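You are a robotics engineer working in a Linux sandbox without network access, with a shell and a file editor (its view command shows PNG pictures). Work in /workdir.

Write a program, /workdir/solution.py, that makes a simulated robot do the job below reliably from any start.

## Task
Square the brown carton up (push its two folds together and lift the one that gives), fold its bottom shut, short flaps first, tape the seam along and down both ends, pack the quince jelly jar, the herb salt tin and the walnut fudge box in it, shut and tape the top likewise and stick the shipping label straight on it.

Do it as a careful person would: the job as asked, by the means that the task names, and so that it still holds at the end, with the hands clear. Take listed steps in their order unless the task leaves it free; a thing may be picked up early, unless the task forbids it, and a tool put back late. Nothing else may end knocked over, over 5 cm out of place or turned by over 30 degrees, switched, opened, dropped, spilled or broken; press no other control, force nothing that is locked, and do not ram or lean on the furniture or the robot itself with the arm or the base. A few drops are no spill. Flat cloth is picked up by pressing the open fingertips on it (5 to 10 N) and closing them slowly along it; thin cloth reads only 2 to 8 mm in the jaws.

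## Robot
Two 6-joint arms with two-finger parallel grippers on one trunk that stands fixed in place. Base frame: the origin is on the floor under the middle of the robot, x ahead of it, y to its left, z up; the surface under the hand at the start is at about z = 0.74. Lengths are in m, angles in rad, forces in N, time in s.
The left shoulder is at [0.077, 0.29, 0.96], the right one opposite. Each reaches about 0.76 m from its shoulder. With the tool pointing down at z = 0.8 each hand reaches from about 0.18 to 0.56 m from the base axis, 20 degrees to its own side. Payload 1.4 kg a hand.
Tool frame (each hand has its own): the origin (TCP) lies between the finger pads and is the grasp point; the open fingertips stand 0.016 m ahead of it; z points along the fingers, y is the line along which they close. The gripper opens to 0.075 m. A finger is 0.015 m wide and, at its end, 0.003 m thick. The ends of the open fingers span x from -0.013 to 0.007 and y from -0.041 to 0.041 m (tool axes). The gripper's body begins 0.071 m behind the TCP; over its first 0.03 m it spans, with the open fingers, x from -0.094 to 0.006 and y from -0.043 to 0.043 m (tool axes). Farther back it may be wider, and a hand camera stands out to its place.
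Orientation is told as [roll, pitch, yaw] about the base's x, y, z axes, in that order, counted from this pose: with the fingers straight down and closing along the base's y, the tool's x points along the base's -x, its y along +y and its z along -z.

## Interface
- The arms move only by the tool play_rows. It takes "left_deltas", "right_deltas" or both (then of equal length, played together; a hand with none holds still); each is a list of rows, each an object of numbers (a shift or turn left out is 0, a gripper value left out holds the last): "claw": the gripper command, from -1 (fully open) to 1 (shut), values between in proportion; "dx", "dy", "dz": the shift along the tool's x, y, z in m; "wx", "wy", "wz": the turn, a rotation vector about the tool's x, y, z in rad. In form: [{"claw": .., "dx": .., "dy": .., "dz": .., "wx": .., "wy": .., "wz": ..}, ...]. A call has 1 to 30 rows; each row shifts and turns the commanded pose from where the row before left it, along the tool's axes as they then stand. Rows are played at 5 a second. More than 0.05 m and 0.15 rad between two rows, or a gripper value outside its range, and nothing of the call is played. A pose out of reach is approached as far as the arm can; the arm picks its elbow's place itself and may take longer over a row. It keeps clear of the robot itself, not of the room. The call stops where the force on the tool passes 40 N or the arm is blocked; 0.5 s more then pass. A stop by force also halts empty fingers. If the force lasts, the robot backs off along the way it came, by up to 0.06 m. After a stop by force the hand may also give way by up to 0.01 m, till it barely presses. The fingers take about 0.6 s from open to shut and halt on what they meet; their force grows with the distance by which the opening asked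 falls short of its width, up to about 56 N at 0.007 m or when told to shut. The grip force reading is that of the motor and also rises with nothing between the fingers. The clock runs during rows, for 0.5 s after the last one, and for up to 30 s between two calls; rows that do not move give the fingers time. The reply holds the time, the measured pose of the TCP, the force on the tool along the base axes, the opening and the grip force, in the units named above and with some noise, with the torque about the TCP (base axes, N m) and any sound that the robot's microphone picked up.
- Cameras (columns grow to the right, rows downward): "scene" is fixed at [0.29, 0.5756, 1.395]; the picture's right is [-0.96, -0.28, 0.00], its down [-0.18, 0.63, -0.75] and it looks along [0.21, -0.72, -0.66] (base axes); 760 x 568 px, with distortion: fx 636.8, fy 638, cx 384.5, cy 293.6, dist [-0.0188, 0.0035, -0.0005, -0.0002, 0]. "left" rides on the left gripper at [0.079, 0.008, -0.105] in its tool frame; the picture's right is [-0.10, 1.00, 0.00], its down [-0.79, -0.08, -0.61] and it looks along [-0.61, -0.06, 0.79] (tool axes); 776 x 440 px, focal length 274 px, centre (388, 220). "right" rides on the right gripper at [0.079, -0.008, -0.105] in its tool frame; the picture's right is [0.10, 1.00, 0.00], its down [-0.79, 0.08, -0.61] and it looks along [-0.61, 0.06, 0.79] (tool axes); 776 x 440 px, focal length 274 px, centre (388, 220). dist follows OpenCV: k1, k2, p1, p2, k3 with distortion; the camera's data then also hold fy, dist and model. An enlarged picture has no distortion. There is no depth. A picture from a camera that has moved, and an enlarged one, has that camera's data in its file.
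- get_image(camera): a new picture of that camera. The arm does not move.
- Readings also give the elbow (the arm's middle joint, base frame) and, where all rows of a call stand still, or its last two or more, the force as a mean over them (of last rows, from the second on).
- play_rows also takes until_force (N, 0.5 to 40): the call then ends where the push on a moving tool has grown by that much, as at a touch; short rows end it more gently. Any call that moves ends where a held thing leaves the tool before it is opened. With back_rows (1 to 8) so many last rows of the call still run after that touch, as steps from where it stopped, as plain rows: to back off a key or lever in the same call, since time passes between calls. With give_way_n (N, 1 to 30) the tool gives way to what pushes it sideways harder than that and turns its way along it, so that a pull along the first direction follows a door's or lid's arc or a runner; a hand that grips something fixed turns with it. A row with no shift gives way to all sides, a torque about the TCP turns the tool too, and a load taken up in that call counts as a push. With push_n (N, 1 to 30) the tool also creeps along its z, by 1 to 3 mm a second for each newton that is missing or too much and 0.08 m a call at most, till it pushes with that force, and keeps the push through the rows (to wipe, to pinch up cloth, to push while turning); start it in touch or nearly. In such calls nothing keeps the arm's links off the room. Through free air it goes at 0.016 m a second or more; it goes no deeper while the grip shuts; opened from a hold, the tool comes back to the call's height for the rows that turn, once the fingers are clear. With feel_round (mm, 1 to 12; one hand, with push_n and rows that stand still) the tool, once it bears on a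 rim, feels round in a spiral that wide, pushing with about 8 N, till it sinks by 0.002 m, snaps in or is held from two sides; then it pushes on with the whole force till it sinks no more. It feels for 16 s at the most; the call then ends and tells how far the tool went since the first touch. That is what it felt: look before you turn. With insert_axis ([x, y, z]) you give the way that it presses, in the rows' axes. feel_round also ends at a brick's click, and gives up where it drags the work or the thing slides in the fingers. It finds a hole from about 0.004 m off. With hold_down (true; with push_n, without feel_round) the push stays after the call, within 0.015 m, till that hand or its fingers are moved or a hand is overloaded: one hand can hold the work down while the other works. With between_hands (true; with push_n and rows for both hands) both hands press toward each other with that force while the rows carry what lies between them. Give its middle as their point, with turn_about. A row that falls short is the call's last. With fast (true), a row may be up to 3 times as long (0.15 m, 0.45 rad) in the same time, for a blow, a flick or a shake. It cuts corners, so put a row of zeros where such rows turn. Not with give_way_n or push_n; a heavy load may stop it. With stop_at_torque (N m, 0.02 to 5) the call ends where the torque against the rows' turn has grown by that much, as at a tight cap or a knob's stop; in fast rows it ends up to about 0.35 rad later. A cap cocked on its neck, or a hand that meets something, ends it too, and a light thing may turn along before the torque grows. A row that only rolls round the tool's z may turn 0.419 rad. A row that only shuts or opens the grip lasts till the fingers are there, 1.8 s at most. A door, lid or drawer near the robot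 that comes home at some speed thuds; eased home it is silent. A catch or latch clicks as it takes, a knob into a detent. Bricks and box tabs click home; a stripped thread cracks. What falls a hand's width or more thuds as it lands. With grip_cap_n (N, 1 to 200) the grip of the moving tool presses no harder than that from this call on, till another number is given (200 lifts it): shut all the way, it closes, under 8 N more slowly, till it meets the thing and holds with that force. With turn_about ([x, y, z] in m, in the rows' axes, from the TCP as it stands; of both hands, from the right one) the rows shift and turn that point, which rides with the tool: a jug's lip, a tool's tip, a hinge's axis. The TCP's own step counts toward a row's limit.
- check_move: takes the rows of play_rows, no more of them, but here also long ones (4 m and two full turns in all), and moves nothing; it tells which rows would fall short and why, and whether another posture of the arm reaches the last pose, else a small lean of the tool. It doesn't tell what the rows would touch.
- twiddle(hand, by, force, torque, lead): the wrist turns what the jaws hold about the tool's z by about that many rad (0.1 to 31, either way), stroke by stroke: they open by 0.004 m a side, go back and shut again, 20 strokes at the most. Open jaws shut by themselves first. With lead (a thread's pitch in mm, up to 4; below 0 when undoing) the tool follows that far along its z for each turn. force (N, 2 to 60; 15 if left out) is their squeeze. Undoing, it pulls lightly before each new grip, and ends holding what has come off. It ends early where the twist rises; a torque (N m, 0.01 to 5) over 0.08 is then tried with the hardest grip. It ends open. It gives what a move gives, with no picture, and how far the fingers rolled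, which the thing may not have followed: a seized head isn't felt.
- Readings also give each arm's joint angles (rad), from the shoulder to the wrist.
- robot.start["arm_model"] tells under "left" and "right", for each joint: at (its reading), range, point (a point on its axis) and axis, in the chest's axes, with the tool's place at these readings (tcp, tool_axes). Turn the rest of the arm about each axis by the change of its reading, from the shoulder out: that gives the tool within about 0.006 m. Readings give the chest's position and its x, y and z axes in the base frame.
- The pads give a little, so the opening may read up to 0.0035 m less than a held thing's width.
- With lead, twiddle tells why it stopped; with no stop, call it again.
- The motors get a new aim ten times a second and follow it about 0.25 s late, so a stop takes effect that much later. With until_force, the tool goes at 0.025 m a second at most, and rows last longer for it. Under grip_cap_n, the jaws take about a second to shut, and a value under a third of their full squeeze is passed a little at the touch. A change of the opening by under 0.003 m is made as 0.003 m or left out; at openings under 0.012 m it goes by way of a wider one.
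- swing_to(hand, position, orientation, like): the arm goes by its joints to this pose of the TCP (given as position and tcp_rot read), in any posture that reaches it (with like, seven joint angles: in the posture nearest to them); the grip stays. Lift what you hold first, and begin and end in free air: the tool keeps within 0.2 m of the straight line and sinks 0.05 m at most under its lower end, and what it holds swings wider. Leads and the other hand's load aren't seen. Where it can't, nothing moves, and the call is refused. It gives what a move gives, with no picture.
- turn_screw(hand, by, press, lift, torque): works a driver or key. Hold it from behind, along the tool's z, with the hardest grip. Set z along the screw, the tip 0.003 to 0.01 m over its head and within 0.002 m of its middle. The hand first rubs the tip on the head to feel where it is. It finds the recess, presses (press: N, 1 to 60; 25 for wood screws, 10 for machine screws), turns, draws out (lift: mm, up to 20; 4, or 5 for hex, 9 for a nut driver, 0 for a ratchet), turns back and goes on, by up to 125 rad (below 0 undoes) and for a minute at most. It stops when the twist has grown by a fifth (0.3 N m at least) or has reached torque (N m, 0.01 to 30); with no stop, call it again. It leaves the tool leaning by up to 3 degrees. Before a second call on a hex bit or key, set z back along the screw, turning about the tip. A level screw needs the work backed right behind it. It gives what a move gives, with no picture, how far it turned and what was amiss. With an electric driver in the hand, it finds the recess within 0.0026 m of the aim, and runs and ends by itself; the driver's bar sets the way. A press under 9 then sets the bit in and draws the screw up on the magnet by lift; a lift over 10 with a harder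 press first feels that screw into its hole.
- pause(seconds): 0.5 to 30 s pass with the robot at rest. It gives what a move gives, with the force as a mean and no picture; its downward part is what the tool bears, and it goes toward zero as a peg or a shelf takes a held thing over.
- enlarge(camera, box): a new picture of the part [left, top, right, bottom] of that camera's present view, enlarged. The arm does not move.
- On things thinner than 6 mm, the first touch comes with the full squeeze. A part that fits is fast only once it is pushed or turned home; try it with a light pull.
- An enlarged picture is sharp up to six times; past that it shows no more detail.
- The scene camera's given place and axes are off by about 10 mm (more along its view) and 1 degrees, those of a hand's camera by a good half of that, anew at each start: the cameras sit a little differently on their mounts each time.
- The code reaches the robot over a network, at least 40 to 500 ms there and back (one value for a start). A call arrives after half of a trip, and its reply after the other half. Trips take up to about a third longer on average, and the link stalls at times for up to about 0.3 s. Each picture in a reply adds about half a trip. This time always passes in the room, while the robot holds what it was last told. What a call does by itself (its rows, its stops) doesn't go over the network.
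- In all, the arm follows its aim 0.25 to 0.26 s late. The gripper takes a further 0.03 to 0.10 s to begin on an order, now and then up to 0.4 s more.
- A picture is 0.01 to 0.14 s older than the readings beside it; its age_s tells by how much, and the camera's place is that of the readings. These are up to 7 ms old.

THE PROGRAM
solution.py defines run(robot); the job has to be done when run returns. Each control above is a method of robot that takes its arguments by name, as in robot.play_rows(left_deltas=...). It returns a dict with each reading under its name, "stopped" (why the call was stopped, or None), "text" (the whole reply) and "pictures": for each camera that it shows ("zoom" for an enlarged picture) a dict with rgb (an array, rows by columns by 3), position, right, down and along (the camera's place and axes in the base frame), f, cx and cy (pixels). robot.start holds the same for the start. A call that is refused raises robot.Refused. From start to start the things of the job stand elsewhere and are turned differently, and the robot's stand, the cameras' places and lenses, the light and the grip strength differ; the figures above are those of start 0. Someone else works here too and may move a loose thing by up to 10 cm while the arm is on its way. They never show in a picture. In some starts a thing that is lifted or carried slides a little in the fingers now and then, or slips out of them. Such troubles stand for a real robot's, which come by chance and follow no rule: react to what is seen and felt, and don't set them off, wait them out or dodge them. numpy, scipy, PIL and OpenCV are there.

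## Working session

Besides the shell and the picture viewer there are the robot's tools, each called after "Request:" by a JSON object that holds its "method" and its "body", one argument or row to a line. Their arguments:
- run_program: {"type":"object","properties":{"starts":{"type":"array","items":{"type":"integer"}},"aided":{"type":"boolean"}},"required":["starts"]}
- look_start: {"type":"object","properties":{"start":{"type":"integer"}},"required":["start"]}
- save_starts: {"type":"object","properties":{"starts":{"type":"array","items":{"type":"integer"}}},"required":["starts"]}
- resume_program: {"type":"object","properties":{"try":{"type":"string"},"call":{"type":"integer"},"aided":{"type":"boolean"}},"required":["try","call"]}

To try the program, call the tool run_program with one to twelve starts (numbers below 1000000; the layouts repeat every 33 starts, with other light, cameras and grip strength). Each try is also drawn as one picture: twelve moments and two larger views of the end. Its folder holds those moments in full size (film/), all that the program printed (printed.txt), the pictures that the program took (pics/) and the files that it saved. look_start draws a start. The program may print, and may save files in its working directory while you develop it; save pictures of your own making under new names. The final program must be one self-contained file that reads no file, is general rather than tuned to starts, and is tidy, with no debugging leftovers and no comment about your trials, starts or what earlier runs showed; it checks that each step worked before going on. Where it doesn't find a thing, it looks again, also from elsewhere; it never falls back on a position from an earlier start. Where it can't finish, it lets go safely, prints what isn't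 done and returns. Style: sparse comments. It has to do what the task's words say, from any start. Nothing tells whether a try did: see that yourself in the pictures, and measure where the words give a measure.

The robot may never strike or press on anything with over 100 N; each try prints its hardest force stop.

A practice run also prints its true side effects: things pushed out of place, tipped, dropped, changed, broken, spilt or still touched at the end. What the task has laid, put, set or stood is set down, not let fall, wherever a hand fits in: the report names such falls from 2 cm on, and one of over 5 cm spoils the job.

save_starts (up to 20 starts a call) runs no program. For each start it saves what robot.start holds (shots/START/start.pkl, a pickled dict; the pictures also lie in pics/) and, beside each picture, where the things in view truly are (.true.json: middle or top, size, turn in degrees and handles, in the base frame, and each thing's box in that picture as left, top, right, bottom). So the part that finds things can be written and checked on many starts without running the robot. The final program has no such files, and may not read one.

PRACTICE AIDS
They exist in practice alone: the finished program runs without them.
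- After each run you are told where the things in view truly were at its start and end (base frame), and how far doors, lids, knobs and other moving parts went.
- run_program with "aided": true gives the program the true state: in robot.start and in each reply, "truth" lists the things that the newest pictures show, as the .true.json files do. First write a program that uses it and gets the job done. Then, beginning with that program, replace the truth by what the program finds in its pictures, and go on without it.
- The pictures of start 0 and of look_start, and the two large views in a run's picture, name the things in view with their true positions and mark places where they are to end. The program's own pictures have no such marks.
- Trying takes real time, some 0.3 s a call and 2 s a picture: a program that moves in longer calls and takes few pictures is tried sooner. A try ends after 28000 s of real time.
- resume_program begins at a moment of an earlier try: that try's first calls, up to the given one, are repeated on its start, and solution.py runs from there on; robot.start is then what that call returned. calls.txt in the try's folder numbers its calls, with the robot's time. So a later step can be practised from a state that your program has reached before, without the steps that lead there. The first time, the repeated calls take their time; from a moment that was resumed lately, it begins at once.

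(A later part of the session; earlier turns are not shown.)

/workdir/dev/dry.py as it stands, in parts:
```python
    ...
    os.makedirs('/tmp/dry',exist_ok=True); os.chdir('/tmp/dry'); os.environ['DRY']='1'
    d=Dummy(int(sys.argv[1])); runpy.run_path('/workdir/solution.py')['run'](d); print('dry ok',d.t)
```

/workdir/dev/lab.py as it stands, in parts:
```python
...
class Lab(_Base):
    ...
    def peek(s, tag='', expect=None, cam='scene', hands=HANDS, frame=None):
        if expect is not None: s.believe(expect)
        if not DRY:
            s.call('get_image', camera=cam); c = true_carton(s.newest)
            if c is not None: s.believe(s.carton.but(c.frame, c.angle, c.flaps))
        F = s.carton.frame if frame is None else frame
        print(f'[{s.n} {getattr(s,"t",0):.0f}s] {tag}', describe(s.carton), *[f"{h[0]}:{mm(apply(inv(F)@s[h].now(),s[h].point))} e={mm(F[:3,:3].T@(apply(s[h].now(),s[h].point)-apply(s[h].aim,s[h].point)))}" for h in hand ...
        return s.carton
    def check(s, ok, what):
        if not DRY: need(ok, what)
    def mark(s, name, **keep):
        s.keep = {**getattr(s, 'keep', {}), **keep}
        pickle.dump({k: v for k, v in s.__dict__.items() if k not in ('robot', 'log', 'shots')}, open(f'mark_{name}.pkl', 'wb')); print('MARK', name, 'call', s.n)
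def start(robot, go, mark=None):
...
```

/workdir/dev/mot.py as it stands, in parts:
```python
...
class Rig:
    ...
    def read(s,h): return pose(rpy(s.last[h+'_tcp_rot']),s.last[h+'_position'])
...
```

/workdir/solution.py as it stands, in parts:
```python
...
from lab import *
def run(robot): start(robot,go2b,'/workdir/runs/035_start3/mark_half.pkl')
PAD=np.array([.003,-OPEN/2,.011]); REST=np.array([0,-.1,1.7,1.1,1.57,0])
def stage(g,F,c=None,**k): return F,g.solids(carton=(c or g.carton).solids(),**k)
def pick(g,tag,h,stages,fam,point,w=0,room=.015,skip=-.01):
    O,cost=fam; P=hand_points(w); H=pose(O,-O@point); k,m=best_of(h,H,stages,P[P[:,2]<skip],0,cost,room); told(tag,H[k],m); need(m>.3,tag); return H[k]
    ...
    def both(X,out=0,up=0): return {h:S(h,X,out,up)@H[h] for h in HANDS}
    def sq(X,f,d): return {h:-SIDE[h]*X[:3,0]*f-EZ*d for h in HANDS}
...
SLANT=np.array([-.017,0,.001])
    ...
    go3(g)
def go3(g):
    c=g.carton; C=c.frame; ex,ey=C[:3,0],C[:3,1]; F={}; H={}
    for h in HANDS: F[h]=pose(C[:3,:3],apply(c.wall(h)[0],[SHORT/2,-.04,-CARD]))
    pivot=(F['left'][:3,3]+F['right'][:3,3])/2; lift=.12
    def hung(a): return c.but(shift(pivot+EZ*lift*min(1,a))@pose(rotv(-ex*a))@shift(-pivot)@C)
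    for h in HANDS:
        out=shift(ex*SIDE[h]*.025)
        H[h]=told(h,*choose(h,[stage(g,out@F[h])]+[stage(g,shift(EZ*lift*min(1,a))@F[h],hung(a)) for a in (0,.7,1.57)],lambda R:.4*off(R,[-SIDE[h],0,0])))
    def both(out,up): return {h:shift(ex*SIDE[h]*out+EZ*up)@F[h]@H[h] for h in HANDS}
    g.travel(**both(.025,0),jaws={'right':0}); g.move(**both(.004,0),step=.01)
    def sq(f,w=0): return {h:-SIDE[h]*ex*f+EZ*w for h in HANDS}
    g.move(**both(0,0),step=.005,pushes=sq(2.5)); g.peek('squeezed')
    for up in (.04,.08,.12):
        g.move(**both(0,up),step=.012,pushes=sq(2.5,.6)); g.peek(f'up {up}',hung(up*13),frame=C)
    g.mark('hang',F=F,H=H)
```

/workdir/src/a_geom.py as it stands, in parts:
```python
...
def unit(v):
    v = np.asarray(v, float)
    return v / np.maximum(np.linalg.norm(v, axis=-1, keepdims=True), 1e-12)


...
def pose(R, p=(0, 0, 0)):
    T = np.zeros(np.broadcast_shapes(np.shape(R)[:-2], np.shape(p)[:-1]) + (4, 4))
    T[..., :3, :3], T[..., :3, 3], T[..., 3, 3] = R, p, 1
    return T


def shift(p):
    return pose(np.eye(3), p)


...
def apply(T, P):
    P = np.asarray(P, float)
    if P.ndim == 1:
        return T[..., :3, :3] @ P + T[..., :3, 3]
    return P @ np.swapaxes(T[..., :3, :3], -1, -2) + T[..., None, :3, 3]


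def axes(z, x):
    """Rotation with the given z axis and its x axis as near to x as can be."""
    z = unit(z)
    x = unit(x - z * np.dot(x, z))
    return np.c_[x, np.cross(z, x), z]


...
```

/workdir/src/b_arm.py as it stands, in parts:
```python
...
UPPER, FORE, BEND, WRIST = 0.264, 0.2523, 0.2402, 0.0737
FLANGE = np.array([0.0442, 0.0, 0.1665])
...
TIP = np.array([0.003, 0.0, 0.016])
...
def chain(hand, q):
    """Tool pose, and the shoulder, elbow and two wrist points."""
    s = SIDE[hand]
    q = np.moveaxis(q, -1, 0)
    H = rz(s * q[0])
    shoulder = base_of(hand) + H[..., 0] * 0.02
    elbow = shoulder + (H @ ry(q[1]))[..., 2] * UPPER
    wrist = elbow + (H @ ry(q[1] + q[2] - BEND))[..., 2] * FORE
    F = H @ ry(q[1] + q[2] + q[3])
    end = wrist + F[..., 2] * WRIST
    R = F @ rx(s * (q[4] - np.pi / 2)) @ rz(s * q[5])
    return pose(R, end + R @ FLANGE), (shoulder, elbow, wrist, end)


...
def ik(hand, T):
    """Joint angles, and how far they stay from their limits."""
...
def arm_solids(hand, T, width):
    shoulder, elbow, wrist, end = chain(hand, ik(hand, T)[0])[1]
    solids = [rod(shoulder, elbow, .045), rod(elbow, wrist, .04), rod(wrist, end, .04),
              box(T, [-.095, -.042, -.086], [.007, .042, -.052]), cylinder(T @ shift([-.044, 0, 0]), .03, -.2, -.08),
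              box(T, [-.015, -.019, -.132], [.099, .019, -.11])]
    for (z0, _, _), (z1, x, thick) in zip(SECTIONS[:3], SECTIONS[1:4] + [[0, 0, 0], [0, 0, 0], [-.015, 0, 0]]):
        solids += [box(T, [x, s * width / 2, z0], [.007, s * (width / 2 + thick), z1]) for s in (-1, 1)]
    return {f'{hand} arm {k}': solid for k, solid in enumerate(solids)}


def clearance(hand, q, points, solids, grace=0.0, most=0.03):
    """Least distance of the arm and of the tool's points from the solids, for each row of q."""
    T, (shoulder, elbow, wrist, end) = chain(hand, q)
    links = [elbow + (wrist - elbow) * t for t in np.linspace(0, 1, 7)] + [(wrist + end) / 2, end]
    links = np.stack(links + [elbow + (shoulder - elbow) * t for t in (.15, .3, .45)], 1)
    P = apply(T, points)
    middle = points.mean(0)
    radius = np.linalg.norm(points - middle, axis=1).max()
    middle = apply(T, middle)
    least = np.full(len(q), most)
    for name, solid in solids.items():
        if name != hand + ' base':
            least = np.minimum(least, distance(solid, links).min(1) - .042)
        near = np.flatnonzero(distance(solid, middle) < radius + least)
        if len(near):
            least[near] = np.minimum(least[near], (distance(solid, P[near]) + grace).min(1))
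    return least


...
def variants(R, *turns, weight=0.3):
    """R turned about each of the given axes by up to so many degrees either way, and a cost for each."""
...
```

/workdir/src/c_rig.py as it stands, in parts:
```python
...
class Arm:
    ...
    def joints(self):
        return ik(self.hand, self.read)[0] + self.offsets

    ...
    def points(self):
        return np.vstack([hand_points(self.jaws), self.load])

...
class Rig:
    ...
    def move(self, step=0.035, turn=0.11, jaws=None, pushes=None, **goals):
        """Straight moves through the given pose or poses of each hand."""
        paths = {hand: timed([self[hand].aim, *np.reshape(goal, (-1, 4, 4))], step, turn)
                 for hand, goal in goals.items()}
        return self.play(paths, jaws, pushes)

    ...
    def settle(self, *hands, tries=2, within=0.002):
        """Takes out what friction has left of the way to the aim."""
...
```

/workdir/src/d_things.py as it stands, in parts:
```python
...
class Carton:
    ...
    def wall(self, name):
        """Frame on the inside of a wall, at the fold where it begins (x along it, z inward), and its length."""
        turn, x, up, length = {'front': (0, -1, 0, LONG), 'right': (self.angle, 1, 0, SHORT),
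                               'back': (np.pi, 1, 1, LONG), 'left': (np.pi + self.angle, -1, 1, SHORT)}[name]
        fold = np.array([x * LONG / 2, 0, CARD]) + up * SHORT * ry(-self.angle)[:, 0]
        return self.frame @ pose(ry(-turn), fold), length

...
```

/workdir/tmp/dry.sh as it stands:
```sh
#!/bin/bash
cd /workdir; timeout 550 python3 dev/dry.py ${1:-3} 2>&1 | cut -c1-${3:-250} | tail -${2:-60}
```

```bash
cd /workdir
python3 - <<'E'
s=open('src/b_arm.py').read()
s=s.replace('''"""Tool pose, and the shoulder, elbow and two wrist points."""''','''"""Tool pose, and points of the arm: shoulder, elbow, start of the forearm, two in the wrist, its motor."""''')
s=s.replace("    return pose(R, end + R @ FLANGE), (shoulder, elbow, wrist, end)","    forearm = elbow - (H @ ry(q[1] + q[2]))[..., 0] * FORE * np.sin(BEND)\n    return pose(R, end + R @ FLANGE), (shoulder, elbow, forearm, wrist, end, end - F[..., 0] * 0.058)")
s=s.replace("    shoulder, elbow, wrist, end = chain(hand, ik(hand, T)[0])[1]\n    solids = [rod(shoulder, elbow, .045), rod(elbow, wrist, .04), rod(wrist, end, .04),",
"    joints = chain(hand, ik(hand, T)[0])[1]\n    solids = [*(rod(a, b, .042) for a, b in zip(joints, joints[1:])),")
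s=s.replace("""    T, (shoulder, elbow, wrist, end) = chain(hand, q)
    links = [elbow + (wrist - elbow) * t for t in np.linspace(0, 1, 7)] + [(wrist + end) / 2, end]
    links = np.stack(links + [elbow + (shoulder - elbow) * t for t in (.15, .3, .45)], 1)
""","""    T, joints = chain(hand, q)
    spans = (np.linspace(.55, 1, 4), [1], np.linspace(.16, 1, 6), [.5, 1], [1])
    links = np.stack([a + (b - a) * t for a, b, span in zip(joints, joints[1:], spans) for t in span], 1)
""")
open('src/b_arm.py','w').write(s)
s=open('solution.py').read()
s=s.replace("start(robot,go2b,'/workdir/runs/035_start3/mark_half.pkl')","start(robot,go2c,'/workdir/runs/036_start3/mark_square.pkl')")
s=s.replace("def go3(g):",'''def go2c(g):
    c=g.carton; C=c.frame
    def fold(t,out=0):
        W=c.but(angle=t).wall('back')[0]; return pose(C[:3,:3]@ry(-np.interp(t,[.8,2.4],[-.25,.05])),apply(W,[-.002,0,-.003]))@shift(unit([1,0,1])*out)
    K=pick(g,'hook','right',[stage(g,fold(t,.02),c.but(angle=t)) for t in (c.angle,1.7,2.6)],variants(axes(-EZ,EX),([1,0,-1],28),([1,0,1],58)),SLANT,skip=1); g['right'].point=SLANT
    def push(t,r,f): return (C[:3,:3]@ry(-t))@[-r,0,f]
    g.move(right=fold(c.angle,.015)@K); g.move(right=fold(c.angle)@K,step=.01,pushes={'right':push(c.angle,4,.7)}); top=rad(149)
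    g.move(right=[fold(t)@K for t in np.linspace(c.angle,top,12)],step=.02,pushes={'right':push(top,1.5,2.3)}); g.check(g.peek('over',c.but(angle=top)).angle>2.2,'over')
    g.move(right=[fold(t)@K for t in np.linspace(top,rad(92),8)]+[fold(rad(92),.03)@K],step=.025,pushes={'right':0*EZ})
    c=g.peek('square',c.but(angle=rad(90))); g.mark('square'); g['right'].point=TIP
    g.check(abs(c.angle-np.pi/2)<.1,'square'); go3(g)
def go3(g):''')
s=s.replace("sq(2.5)","sq(5)").replace("sq(2.5,.6)","sq(5,.3)").replace("g.move(**both(.004,0),step=.01)","g.move(**both(.004,0),step=.01); g.settle(*HANDS)")
open('solution.py','w').write(s)
E
bash tmp/dry.sh 3 70 | grep -v "^\[" | head -14
```

```text
  hook: merit 1.00 z=[ 0.    0.07 -1.  ] x=[ 1.   -0.07 -0.  ]
  CLOSE 65 {'r:right': 3, 'r:back': 0}
  CLOSE 66 {'r:right': 0, 'r:back': 0, 'r:left': 0}
MARK square call 67
  left: merit 0.88 z=[ 0.95  0.17 -0.27] x=[-0.17  0.99  0.02]
  right: merit 0.90 z=[-0.81  0.48 -0.33] x=[-0.46 -0.88 -0.14]
  CLOSE 69 {'l:left': 2, 'r:right': 1}
  CLOSE 70 {'l:left': 2, 'r:right': 1}
  CLOSE 71 {'l:left': 2, 'r:right': 1}
  CLOSE 72 {'l:left': 0, 'l:(left, bottom)': 3, 'r:right': 0, 'r:(right, bottom)': 3}
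  CLOSE 73 {'l:left': 0, 'l:(left, bottom)': 3, 'r:right': 0, 'r:(right, bottom)': 3}
  CLOSE 74 {'l:left': 0, 'l:(left, bottom)': 0, 'r:right': 0, 'r:(right, bottom)': 0}
  CLOSE 75 {'l:left': 0, 'r:right': 0, 'r:(right, bottom)': 3}
MARK hang call 75
```

```bash
cd /workdir; ls; cat solution.py
```

```text
dev
pics
runs
shots
solution.py
src
start0
tmp
import sys; sys.path.insert(0,'/workdir/dev')
from lab import *
def run(robot): start(robot,go2c,'/workdir/runs/036_start3/mark_square.pkl')
PAD=np.array([.003,-OPEN/2,.011]); REST=np.array([0,-.1,1.7,1.1,1.57,0])
def stage(g,F,c=None,**k): return F,g.solids(carton=(c or g.carton).solids(),**k)
def pick(g,tag,h,stages,fam,point,w=0,room=.015,skip=-.01):
    O,cost=fam; P=hand_points(w); H=pose(O,-O@point); k,m=best_of(h,H,stages,P[P[:,2]<skip],0,cost,room); told(tag,H[k],m); need(m>.3,tag); return H[k]
def truegun(g,cam='right'):
    g.call('get_image',camera=cam); t=g.truth['red tape gun']; print('  gun',t['centre'],t['yaw'],t.get('tilt'),t.get('foot_top_z'),g['right'].width,g['right'].felt)
def go(g):
    g.cheat_cal(); t=g.truth['brown carton']
    g.truth.setdefault('red tape gun',dict(centre=[.464,-.54,.769],yaw=0,size=[0,0,0])); g.things.update(true_solids(g.truth))
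    c=Carton(planar(*t['centre'][:2],rad(t['yaw'])),rad(2)); g.believe(c)
    G0=planar(.464,-.54,0); G1=planar(.35,-.675,rad(27)); hold=shift([-.06,-.017,.012]); up=shift(EZ*.06)
    H=hold@pick(g,'gun','right',[(u@G@hold,g.solids(without=['gun'])) for G in (G0,G1) for u in (np.eye(4),up)],variants(axes([.4,0,-1],-EX),(EY,12)),TIP,.05)
    g.travel(right=up@G0@H,left=fk('left',REST),jaws={'right':.055,'left':0}); truegun(g)
    g.move(right=G0@H,step=.02); g.settle('right'); g.grip('right',0); truegun(g)
    g.move(right=shift(EZ*.04)@G0@H,step=.015,pushes={'right':4*EZ}); g.peek('lifted',hands=['right']); g.call('pause',seconds=.5); truegun(g)
    g.move(right=[between(shift(EZ*.04)@G0,shift(EZ*.04)@G1,t)@H for t in (.5,1)]); truegun(g)
    g.move(right=G1@H,step=.01,pushes={'right':0*EZ}); g.grip('right',.055); g.move(right=up@G1@H); truegun(g); g.things['gun']=gun_solids(G1); g.mark('staged',G1=G1)
    go1(g)
def go1(g):
    c=g.carton; C=c.frame; D=shift([0,-.09,0])@C; F={'left':shift([-.111,0,0]),'right':shift([.256,0,0])}; H={}
    def S(h,X,out=0,up=0): return X@shift([SIDE[h]*out,0,up])@F[h]
    for h in HANDS:
        N=axes([.35,0,-1],-EX) if h=='left' else np.array([axes([0,0,-1],EX),axes([.5,0,-1],-EY)])
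        H[h]=pick(g,'slide '+h,h,[stage(g,S(h,C,.008,.04)),stage(g,S(h,C,.008)),stage(g,S(h,D),c.but(D))],variants(N,(EY,15),(EX,45),(EZ,20)),TIP)
    def both(X,out=0,up=0): return {h:S(h,X,out,up)@H[h] for h in HANDS}
    def sq(X,f,d): return {h:-SIDE[h]*X[:3,0]*f-EZ*d for h in HANDS}
    g.travel(**both(C,.008,.04),jaws={'right':0}); g.move(**both(C,.008,.002),step=.015,pushes=sq(C,0,1)); g.peek('down')
    g.move(**both(C,0,.002),step=.005,pushes=sq(C,2,1)); g.peek('squeezed')
    g.move(**both(D,0,.002),step=.012); g.peek('slid',c.but(D))
    g.move(**both(D,.01,.002),step=.01,pushes=sq(C,0,0)); g.move(**both(D,.01,.04)); c=g.peek('off'); g.mark('slid')
    go2(g)
def go2(g):
    c=g.carton; C=c.frame; ex,ey=C[:3,0],C[:3,1]
    pin=pick(g,'pin','left',[(at(C,[.022,y,z]),g.solids(without=['carton'])) for y,z in ((-.117,.004),(-.145,.03))],variants(axes([.4,.62,-1],-EX),(EX,7),([0,.85,.53],30),(EZ,12)),TIP,room=.012)
    def P(y,z): return at(C,[.022,y,z])@pin
    def fold(t,out=0,up=0):
        a=rad(np.interp(t,[2,5,18,50,100],[22,23,40,40,22])); W=c.but(frame=C,angle=rad(t)).wall('right')[0]
        return pose(C[:3,:3]@axes([-np.sin(a),0,-np.cos(a)],-EY),apply(W,[np.interp(t,[15,50,110,140],[.1415,.1285,.1285,.135]),-.072,-CARD])+out*ex+up*EZ)
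    pad=pick(g,'pad','right',[(fold(*t),g.solids(without=['carton'])) for t in ((2,.01,.035),(2,.01),(18,),(50,),(48,.02,.04),(105,))],variants(np.eye(3),(EY,55),(EZ,14),(EX,7)),PAD,OPEN,.012)
    def R(*a): return fold(*a)@pad
    g['right'].point=PAD
    g.travel(left=P(-.145,.03),right=R(2,.01,.035),jaws={'left':0,'right':OPEN})
    g.move(left=P(-.138,.012),right=R(2,.01,.015))
    g.move(left=P(-.136,.007),right=R(2,.006),step=.005); g.peek('before')
    g.move(left=P(-.117,.007),step=.005)
    g.move(left=P(-.117,.004),step=.005,pushes={'left':-8*EZ+2*ey}); c=g.peek('pin'); C=c.frame
    g.move(right=R(2),step=.005,pushes={'right':-2*ex-.4*ey})
    g.move(right=[R(t) for t in np.linspace(2,55,40)[1:]],step=.02,turn=.1); c=g.peek('arc',c.but(angle=rad(55))); g.check(c.angle>.7,'open')
    g.move(right=[R(t) for t in np.linspace(55,103,10)[1:]],step=.02,turn=.1); g.peek('arc',c.but(angle=rad(103)))
    g.move(right=[R(t,.004) for t in np.linspace(103,48,8)[1:]]+[R(48,.02,.04)],step=.025,pushes={'right':0*EZ}); g.press(left=0*EZ)
    g.move(left=P(-.15,.03)); c=g.peek('half',c.but(angle=rad(48))); g.mark('half'); go2b(g)
SLANT=np.array([-.017,0,.001])
def go2b(g):
    c=g.carton; ex=c.frame[:3,0]; d=.02; c2=c.but(shift(ex*d)@c.frame); A=shift([-.111,-.02,.002]); up=shift(-ex*.008+EZ*.03); left=shift(-ex*.008)
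    def low(c,*ts): return [(at(c.frame@A,[0,0,0]),{k:v for k,v in g.solids(carton=c.but(angle=t).solids()).items() if k!='table'}) for t in ts]
    cost=lambda R:.25*off(R,[.5,.3,-1])+2*np.maximum(0,off(R,-EZ)-1)
    H=told('shift',*choose('left',low(c,c.angle)+[stage(g,up@c.frame@A)],cost))
    H2=told('stop',*choose('left',low(c2,c.angle,1.63),lambda R:cost(R)+.15*np.arccos(np.clip((np.einsum('nij,ij->n',R,H[:3,:3])-1)/2,-1,1))))
    g.travel(left=up@c.frame@A@H2,right=fk('right',REST),jaws={'right':0})
    g.move(left=left@c.frame@A@H2,step=.012,pushes={'left':-1*EZ}); g.move(left=c2.frame@A@H2,step=.012,pushes={'left':-1*EZ+1.5*ex}); c=g.peek('shifted',c2); C=c.frame; ex=C[:3,0]
    def fold(t,out=0):
        W=c.but(angle=t).wall('back')[0]; return pose(C[:3,:3]@ry(-np.interp(t,[.8,2.4],[-.25,.05])),apply(W,[-.002,-.02,-.003]))@shift(unit([1,0,1])*out)
    K=pick(g,'hook','right',[stage(g,fold(t,.02),c.but(angle=t)) for t in (c.angle,1.7,2.5)],variants(axes(-EZ,EX),([1,0,-1],28),([1,0,1],58)),SLANT,skip=1); g['right'].point=SLANT
    g.travel(right=fold(c.angle,.025)@K)
    def push(t,r,f): return (C[:3,:3]@ry(-t))@[-r,0,f]
    g.move(right=fold(c.angle)@K,left=g['left'].aim,step=.01,pushes={'right':push(c.angle,2,.7),'left':2*ex-2*EZ}); g.peek('touch')
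    g.move(right=[fold(t)@K for t in np.linspace(c.angle,1.2,5)],step=.015,pushes={'right':push(1.2,2.5,1.3)}); g.peek('69',c.but(angle=1.2))
    g.move(right=[fold(t)@K for t in np.linspace(1.2,1.6,5)],step=.015,pushes={'right':push(1.6,4.5,1.7)}); g.peek('92',c.but(angle=1.6))
    g.press(left=-EZ*.5); g.move(left=[shift(-ex*.01+EZ*.005)@g['left'].aim,shift(-ex*.01+EZ*.005)@g['left'].aim@shift(-EZ*.03)],pushes={'left':0*EZ}); g.travel(left=fk('left',REST)); g.peek('alone')
    top=rad(139)
    g.move(right=[fold(t)@K for t in np.linspace(1.6,top,12)],step=.02,pushes={'right':push(top,1.5,2)}); g.check(g.peek('over',c.but(angle=top)).angle>2.2,'over')
    g.move(right=[fold(t)@K for t in np.linspace(top,rad(85),8)]+[fold(rad(85),.03)@K],step=.025,pushes={'right':0*EZ})
    c=g.peek('square',c.but(angle=rad(90))); g.mark('square'); g['right'].point=TIP
    g.check(abs(c.angle-np.pi/2)<.2,'square')
    go3(g)
def go2c(g):
    c=g.carton; C=c.frame
    def fold(t,out=0):
        W=c.but(angle=t).wall('back')[0]; return pose(C[:3,:3]@ry(-np.interp(t,[.8,2.4],[-.25,.05])),apply(W,[-.002,0,-.003]))@shift(unit([1,0,1])*out)
    K=pick(g,'hook','right',[stage(g,fold(t,.02),c.but(angle=t)) for t in (c.angle,1.7,2.6)],variants(axes(-EZ,EX),([1,0,-1],28),([1,0,1],58)),SLANT,skip=1); g['right'].point=SLANT
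    def push(t,r,f): return (C[:3,:3]@ry(-t))@[-r,0,f]
    g.move(right=fold(c.angle,.015)@K); g.move(right=fold(c.angle)@K,step=.01,pushes={'right':push(c.angle,4,.7)}); top=rad(149)
    g.move(right=[fold(t)@K for t in np.linspace(c.angle,top,12)],step=.02,pushes={'right':push(top,1.5,2.3)}); g.check(g.peek('over',c.but(angle=top)).angle>2.2,'over')
    g.move(right=[fold(t)@K for t in np.linspace(top,rad(92),8)]+[fold(rad(92),.03)@K],step=.025,pushes={'right':0*EZ})
    c=g.peek('square',c.but(angle=rad(90))); g.mark('square'); g['right'].point=TIP
    g.check(abs(c.angle-np.pi/2)<.1,'square'); go3(g)
def go3(g):
    c=g.carton; C=c.frame; ex,ey=C[:3,0],C[:3,1]; F={}; H={}
    for h in HANDS: F[h]=pose(C[:3,:3],apply(c.wall(h)[0],[SHORT/2,-.04,-CARD]))
    pivot=(F['left'][:3,3]+F['right'][:3,3])/2; lift=.12
    def hung(a): return c.but(shift(pivot+EZ*lift*min(1,a))@pose(rotv(-ex*a))@shift(-pivot)@C)
    for h in HANDS:
        out=shift(ex*SIDE[h]*.025)
        H[h]=told(h,*choose(h,[stage(g,out@F[h])]+[stage(g,shift(EZ*lift*min(1,a))@F[h],hung(a)) for a in (0,.7,1.57)],lambda R:.4*off(R,[-SIDE[h],0,0])))
    def both(out,up): return {h:shift(ex*SIDE[h]*out+EZ*up)@F[h]@H[h] for h in HANDS}
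    g.travel(**both(.025,0),jaws={'right':0}); g.move(**both(.004,0),step=.01); g.settle(*HANDS)
    def sq(f,w=0): return {h:-SIDE[h]*ex*f+EZ*w for h in HANDS}
    g.move(**both(0,0),step=.005,pushes=sq(5)); g.peek('squeezed')
    for up in (.04,.08,.12):
        g.move(**both(0,up),step=.012,pushes=sq(5,.3)); g.peek(f'up {up}',hung(up*13),frame=C)
    g.mark('hang',F=F,H=H)
```

```bash
cd /workdir; cat src/a_geom.py src/b_arm.py
```

```text
"""Squares up a carton, tapes its bottom, packs it, tapes its top and labels it."""
import cv2
import numpy as np
from scipy.ndimage import map_coordinates
from scipy.spatial.transform import Rotation

HANDS = ('left', 'right')
SIDE = {'left': -1.0, 'right': 1.0}
TABLE = 0.74
EX, EY, EZ = np.eye(3)
rad = np.radians


class Failed(Exception):
    """A step could not be done."""


def need(ok, what):
    if not ok:
        raise Failed(what)


# ---------------------------------------------------------------- geometry

def spin(axis, angle):
    c, s = np.cos(angle), np.sin(angle)
    R = np.zeros(np.shape(angle) + (3, 3))
    i, j = (axis + 1) % 3, (axis + 2) % 3
    R[..., axis, axis] = 1
    R[..., i, i] = R[..., j, j] = c
    R[..., i, j], R[..., j, i] = -s, s
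    return R


def rx(angle):
    return spin(0, angle)


def ry(angle):
    return spin(1, angle)


def rz(angle):
    return spin(2, angle)


def rotv(v):
    return Rotation.from_rotvec(v).as_matrix()


def logr(R):
    return Rotation.from_matrix(R).as_rotvec()


def unit(v):
    v = np.asarray(v, float)
    return v / np.maximum(np.linalg.norm(v, axis=-1, keepdims=True), 1e-12)


def wrap(angle, period=2 * np.pi):
    return (angle + period / 2) % period - period / 2


def pose(R, p=(0, 0, 0)):
    T = np.zeros(np.broadcast_shapes(np.shape(R)[:-2], np.shape(p)[:-1]) + (4, 4))
    T[..., :3, :3], T[..., :3, 3], T[..., 3, 3] = R, p, 1
    return T


def shift(p):
    return pose(np.eye(3), p)


def planar(x, y, yaw, z=TABLE):
    return pose(rz(yaw), [x, y, z])


def inv(T):
    R = np.swapaxes(T[..., :3, :3], -1, -2)
    return pose(R, -(R @ T[..., :3, 3:])[..., 0])


def apply(T, P):
    P = np.asarray(P, float)
    if P.ndim == 1:
        return T[..., :3, :3] @ P + T[..., :3, 3]
    return P @ np.swapaxes(T[..., :3, :3], -1, -2) + T[..., None, :3, 3]


def axes(z, x):
    """Rotation with the given z axis and its x axis as near to x as can be."""
    z = unit(z)
    x = unit(x - z * np.dot(x, z))
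    return np.c_[x, np.cross(z, x), z]


def between(A, B, t):
    return pose(A[:3, :3] @ rotv(logr(A[:3, :3].T @ B[:3, :3]) * t), A[:3, 3] + (B[:3, 3] - A[:3, 3]) * t)


def gap(A, B):
    return np.linalg.norm(A[:3, 3] - B[:3, 3]), np.linalg.norm(logr(A[:3, :3].T @ B[:3, :3]))


def nudge(T, v):
    return T @ pose(rotv(v[3:]), v[:3])


def heading(v):
    return np.arctan2(v[1], v[0])


def box(T, lo, hi):
    lo, hi = np.array(lo, float), np.array(hi, float)
    return inv(T @ shift((lo + hi) / 2)), np.abs(hi - lo) / 2, 0.0


def cylinder(T, radius, z0, z1):
    return inv(T @ shift(EZ * (z0 + z1) / 2)), EZ * abs(z1 - z0) / 2, radius


def rod(a, b, radius):
    d = np.subtract(b, a)
    return cylinder(pose(axes(d, [.3, .5, .7]), a), radius, -radius / 2, np.linalg.norm(d) + radius / 2)


def distance(solid, P):
    frame, half, radius = solid
    d = np.maximum(np.abs(P @ frame[:3, :3].T + frame[:3, 3]) - half, 0)
    flat = np.maximum(np.sqrt(d[..., 0] ** 2 + d[..., 1] ** 2) - radius, 0)
    return np.sqrt(flat ** 2 + d[..., 2] ** 2)


def shell(lo, hi, step):
    grid = [np.linspace(a, b, max(2, round((b - a) / step) + 1)) for a, b in zip(lo, hi)]
    P = np.stack(np.meshgrid(*grid, indexing='ij'), -1).reshape(-1, 3)
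    return P[(np.isclose(P, lo) | np.isclose(P, hi)).any(1)]


def rings(centre, radius, heights, count=12):
    a = np.linspace(0, 2 * np.pi, count, endpoint=False)
    return np.vstack([np.c_[centre[0] + radius * np.cos(a), centre[1] + radius * np.sin(a), np.full(count, z)]
                      for z in heights])
# ---------------------------------------------------------------- the arms

LOW = np.array([-2.583, -1.536, 0.035, -1.536, 0.035, -2.059])
HIGH = np.array([3.019, 2.059, 3.054, 1.536, 3.107, 2.059])
UPPER, FORE, BEND, WRIST = 0.264, 0.2523, 0.2402, 0.0737
FLANGE = np.array([0.0442, 0.0, 0.1665])
DOWN = np.diag([-1.0, 1.0, -1.0])
TIP = np.array([0.003, 0.0, 0.016])
OPEN = 0.075


def base_of(hand):
    return np.array([0.06, -0.3 * SIDE[hand], 0.96])


def chain(hand, q):
    """Tool pose, and points of the arm: shoulder, elbow, start of the forearm, two in the wrist, its motor."""
    s = SIDE[hand]
    q = np.moveaxis(q, -1, 0)
    H = rz(s * q[0])
    shoulder = base_of(hand) + H[..., 0] * 0.02
    elbow = shoulder + (H @ ry(q[1]))[..., 2] * UPPER
    wrist = elbow + (H @ ry(q[1] + q[2] - BEND))[..., 2] * FORE
    F = H @ ry(q[1] + q[2] + q[3])
    end = wrist + F[..., 2] * WRIST
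    R = F @ rx(s * (q[4] - np.pi / 2)) @ rz(s * q[5])
    forearm = elbow - (H @ ry(q[1] + q[2]))[..., 0] * FORE * np.sin(BEND)
    return pose(R, end + R @ FLANGE), (shoulder, elbow, forearm, wrist, end, end - F[..., 0] * 0.058)


def fk(hand, q):
    return chain(hand, q)[0]


def ik(hand, T):
    """Joint angles, and how far they stay from their limits."""
    s, R = SIDE[hand], T[..., :3, :3]
    d = T[..., :3, 3] - R @ FLANGE - base_of(hand)
    swing = np.arctan2(d[..., 1], d[..., 0])
    Q = rz(-swing) @ R
    yaw = np.arcsin(np.clip(-Q[..., 1, 2], -1, 1))
    pitch = wrap(np.arctan2(Q[..., 0, 2], Q[..., 2, 2]) - 2.3) + 2.3
    M = rx(-yaw) @ ry(-pitch) @ Q
    r = np.hypot(d[..., 0], d[..., 1]) - 0.02 - WRIST * np.sin(pitch)
    z = d[..., 2] - WRIST * np.cos(pitch)
    span = np.hypot(r, z)
    bend = np.arccos(np.clip((span ** 2 - UPPER ** 2 - FORE ** 2) / (2 * UPPER * FORE), -1, 1))
    lean = np.arctan2(r, z) - np.arctan2(FORE * np.sin(bend), UPPER + FORE * np.cos(bend))
    q = np.stack([s * swing, lean, bend + BEND, pitch - lean - bend - BEND, s * yaw + np.pi / 2,
                  s * np.arctan2(M[..., 1, 0], M[..., 0, 0])], -1)
    return q, np.minimum(np.minimum(q - LOW, HIGH - q).min(-1), (UPPER + FORE - span) * 10)


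def levers(hand, q, point):
    """How a point of the tool moves with each joint."""
    P = apply(fk(hand, q + np.r_[np.zeros((1, 6)), np.eye(6)] * 1e-6), point)
    return (P[1:] - P[0]) / 1e-6


# Sections of a finger: z, least x and thickness.
SECTIONS = np.array([[.016, -.002, .003], [0, -.018, .005], [-.02, -.038, .012], [-.037, -.057, .02],
                     [-.052, -.093, .025], [-.066, -.093, .025]])


def finger_points():
    points = []
    for z in (.016, .008, 0, -.008, -.016, -.025, -.034, -.043, -.052, -.064):
        x, thick = (np.interp(-z, -SECTIONS[:, 0], SECTIONS[:, k]) for k in (1, 2))
        points += [[u, y, z] for u in np.linspace(x, .007, 2 + int((.007 - x) / .016)) for y in (0, thick)]
    return np.array(points)


FINGER = finger_points()
PALM = np.vstack([shell([-.095, -.042, -.086], [.007, .042, -.062], .018),
                  rings([-.044, 0], .029, np.arange(-.1, -.2, -.02), 10),
                  shell([.077, -.019, -.132], [.099, .019, -.11], .02),
                  [[x, 0, -.122] for x in np.arange(-.01, .08, .015)]])
FIXTURES = {'table': box(np.eye(4), [.2, -1, .6], [1.2, 1, TABLE]),
            'slab': box(np.eye(4), [-.3, -.39, .8], [.163, .39, .896]),
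            **{hand + ' base': cylinder(shift(base_of(hand)), .065, -.07, .05) for hand in HANDS}}


def hand_points(width):
    finger = FINGER + EY * width / 2
    return np.vstack([finger, finger * [1, -1, 1], PALM])


def arm_solids(hand, T, width):
    joints = chain(hand, ik(hand, T)[0])[1]
    solids = [*(rod(a, b, .042) for a, b in zip(joints, joints[1:])),
              box(T, [-.095, -.042, -.086], [.007, .042, -.052]), cylinder(T @ shift([-.044, 0, 0]), .03, -.2, -.08),
              box(T, [-.015, -.019, -.132], [.099, .019, -.11])]
    for (z0, _, _), (z1, x, thick) in zip(SECTIONS[:3], SECTIONS[1:4] + [[0, 0, 0], [0, 0, 0], [-.015, 0, 0]]):
        solids += [box(T, [x, s * width / 2, z0], [.007, s * (width / 2 + thick), z1]) for s in (-1, 1)]
    return {f'{hand} arm {k}': solid for k, solid in enumerate(solids)}


def clearance(hand, q, points, solids, grace=0.0, most=0.03):
    """Least distance of the arm and of the tool's points from the solids, for each row of q."""
    T, joints = chain(hand, q)
    spans = (np.linspace(.55, 1, 4), [1], np.linspace(.16, 1, 6), [.5, 1], [1])
    links = np.stack([a + (b - a) * t for a, b, span in zip(joints, joints[1:], spans) for t in span], 1)
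    P = apply(T, points)
    middle = points.mean(0)
    radius = np.linalg.norm(points - middle, axis=1).max()
    middle = apply(T, middle)
    least = np.full(len(q), most)
    for name, solid in solids.items():
        if name != hand + ' base':
            least = np.minimum(least, distance(solid, links).min(1) - .042)
        near = np.flatnonzero(distance(solid, middle) < radius + least)
        if len(near):
            least[near] = np.minimum(least[near], (distance(solid, P[near]) + grace).min(1))
    return least


def orientations(count=6000):
    """Rotations spread evenly (a super-Fibonacci spiral)."""
    k = np.arange(count) + 0.5
    r, s = np.sqrt(k / count), np.sqrt(1 - k / count)
    a, b = 2 * np.pi * k / np.sqrt(2), 2 * np.pi * k / 1.533751168755204
    return Rotation.from_quat(np.c_[r * np.sin(a), r * np.cos(a), s * np.sin(b), s * np.cos(b)]).as_matrix()


ORIENTATIONS = orientations()
WOBBLES = rotv(np.random.default_rng(0).normal(size=(60, 3)))


def best_of(hand, options, stages, points, grace=0.0, cost=0.0, room=0.02):
    """Rates ways to hold the tool. stages: (frame, solids); the tool stands at frame @ option in each."""
    q, margin = ik(hand, np.array([frame for frame, _ in stages])[:, None] @ options)
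    reach = np.minimum(margin.min(0) / 0.3, 1)
    reach[np.abs(np.diff(q, axis=0)).max((0, 2), initial=0) > 2.5] = -1
    cost = np.broadcast_to(cost, reach.shape)
    order = np.argsort(cost - reach)
    best = (-9.0, None, -9.0)
    for part in np.array_split(order, 1 + len(order) // 24):
        merit = reach[part].copy()
        for k, (_, solids) in enumerate(stages):
            alive = np.flatnonzero((merit - cost[part] > best[0]) & (merit > 0))
            if len(alive):
                free = clearance(hand, q[k, part[alive]], points, solids, grace, room)
                merit[alive] = np.minimum(merit[alive], free / room)
        k = np.argmax(merit - cost[part])
        if merit[k] - cost[part[k]] > best[0]:
            best = (merit[k] - cost[part[k]], part[k], merit[k])
    return best[1], best[2]


def choose(hand, stages, cost, point=TIP, width=0.0, options=ORIENTATIONS):
    """Best way to touch the origins of the stages' frames with a point of the tool, and its merit (1 at best)."""
    points = hand_points(width)
    grace = np.maximum(0, 0.02 - 0.4 * np.linalg.norm(points - point, axis=1))
    for spread in (0.1, 0.04, None):
        costs = cost(options)
        options, costs = options[costs < 1], costs[costs < 1]
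        holds = pose(options, -options @ point)
        k, merit = best_of(hand, holds, stages, points, grace, costs)
        if spread:
            options = options[k] @ rotv(np.r_[np.zeros((1, 3)), logr(WOBBLES) * spread])
    return holds[k], merit


def variants(R, *turns, weight=0.3):
    """R turned about each of the given axes by up to so many degrees either way, and a cost for each."""
    options = np.reshape(R, (-1, 3, 3))
    cost = np.zeros(len(options))
    for axis, most in turns:
        angles = rad(np.linspace(-most, most, 1 + 2 * min(7, round(most / 6))))
        options = (rotv(angles[:, None] * unit(axis))[:, None] @ options).reshape(-1, 3, 3)
        cost = np.hypot(weight * angles[:, None] * (45 / most) ** 0.5, cost).ravel()
    return options, cost


def route(hand, start, goal, points, solids, room=0.022):
    """Joint angles that lead from start to goal clear of the solids, or None."""
    ends = np.array([start, goal])
    tight = np.minimum(room, clearance(hand, ends, points, solids) - 0.002)

    def free(a, b):
        q = a + (b - a) * np.linspace(0, 1, 2 + int(np.abs((b - a) * [2, 2, 2, 1, 1, .5]).max() / .05))[1:, None]
        away = np.abs(q[:, None] - ends).max(-1)
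        wanted = np.minimum(room, (tight + 0.04 * np.maximum(away - 0.1, 0)).min(1))
        return (clearance(hand, q, points, solids) >= wanted).all() and fk(hand, q)[:, 0, 3].min() > 0.17

    if free(start, goal):
        return [start, goal]
    random = np.random.default_rng(1)
    trees = [[start], [goal]]
    parents = [[None], [None]]

    def grow(side, target, steps):
        k = int(np.argmin(np.linalg.norm(np.array(trees[side]) - target, axis=1)))
        for _ in range(steps):
            d = target - trees[side][k]
            step = trees[side][k] + d * min(1, 0.3 / max(np.linalg.norm(d), 1e-9))
            if not free(trees[side][k], step):
                break
            trees[side].append(step)
            parents[side].append(k)
            k = len(trees[side]) - 1
            if np.allclose(step, target):
                return k, True
        return k, False

    for turn in range(1500):
        side = turn % 2
        middle = start + (goal - start) * random.random() + [0, -.2, -.1, 0, 0, 0]
        target = np.clip(middle + random.normal(size=6) * min(.7, .25 + turn / 300), LOW + .12, HIGH - .12)
        target[2] = max(target[2], BEND + 0.35)
        k = grow(side, target, 2)[0]
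        j, met = grow(1 - side, trees[side][k], 20)
        if met:
            halves = []
            for tree, parent, i in zip(trees, parents, (j, k) if side else (k, j)):
                halves.append([])
                while i is not None:
                    halves[-1].append(tree[i])
                    i = parent[i]
            path = halves[0][::-1] + halves[1][1:]
            for _ in range(2):
                short, i = [start], 0
                while i < len(path) - 1:
                    i = next((j for j in range(len(path) - 1, i + 1, -1) if free(path[i], path[j])), i + 1)
                    short.append(path[i])
                path = [a + (b - a) * t for a, b in zip(short, short[1:]) for t in (0, .3, .7)] + [goal]
            return short
    return None
```

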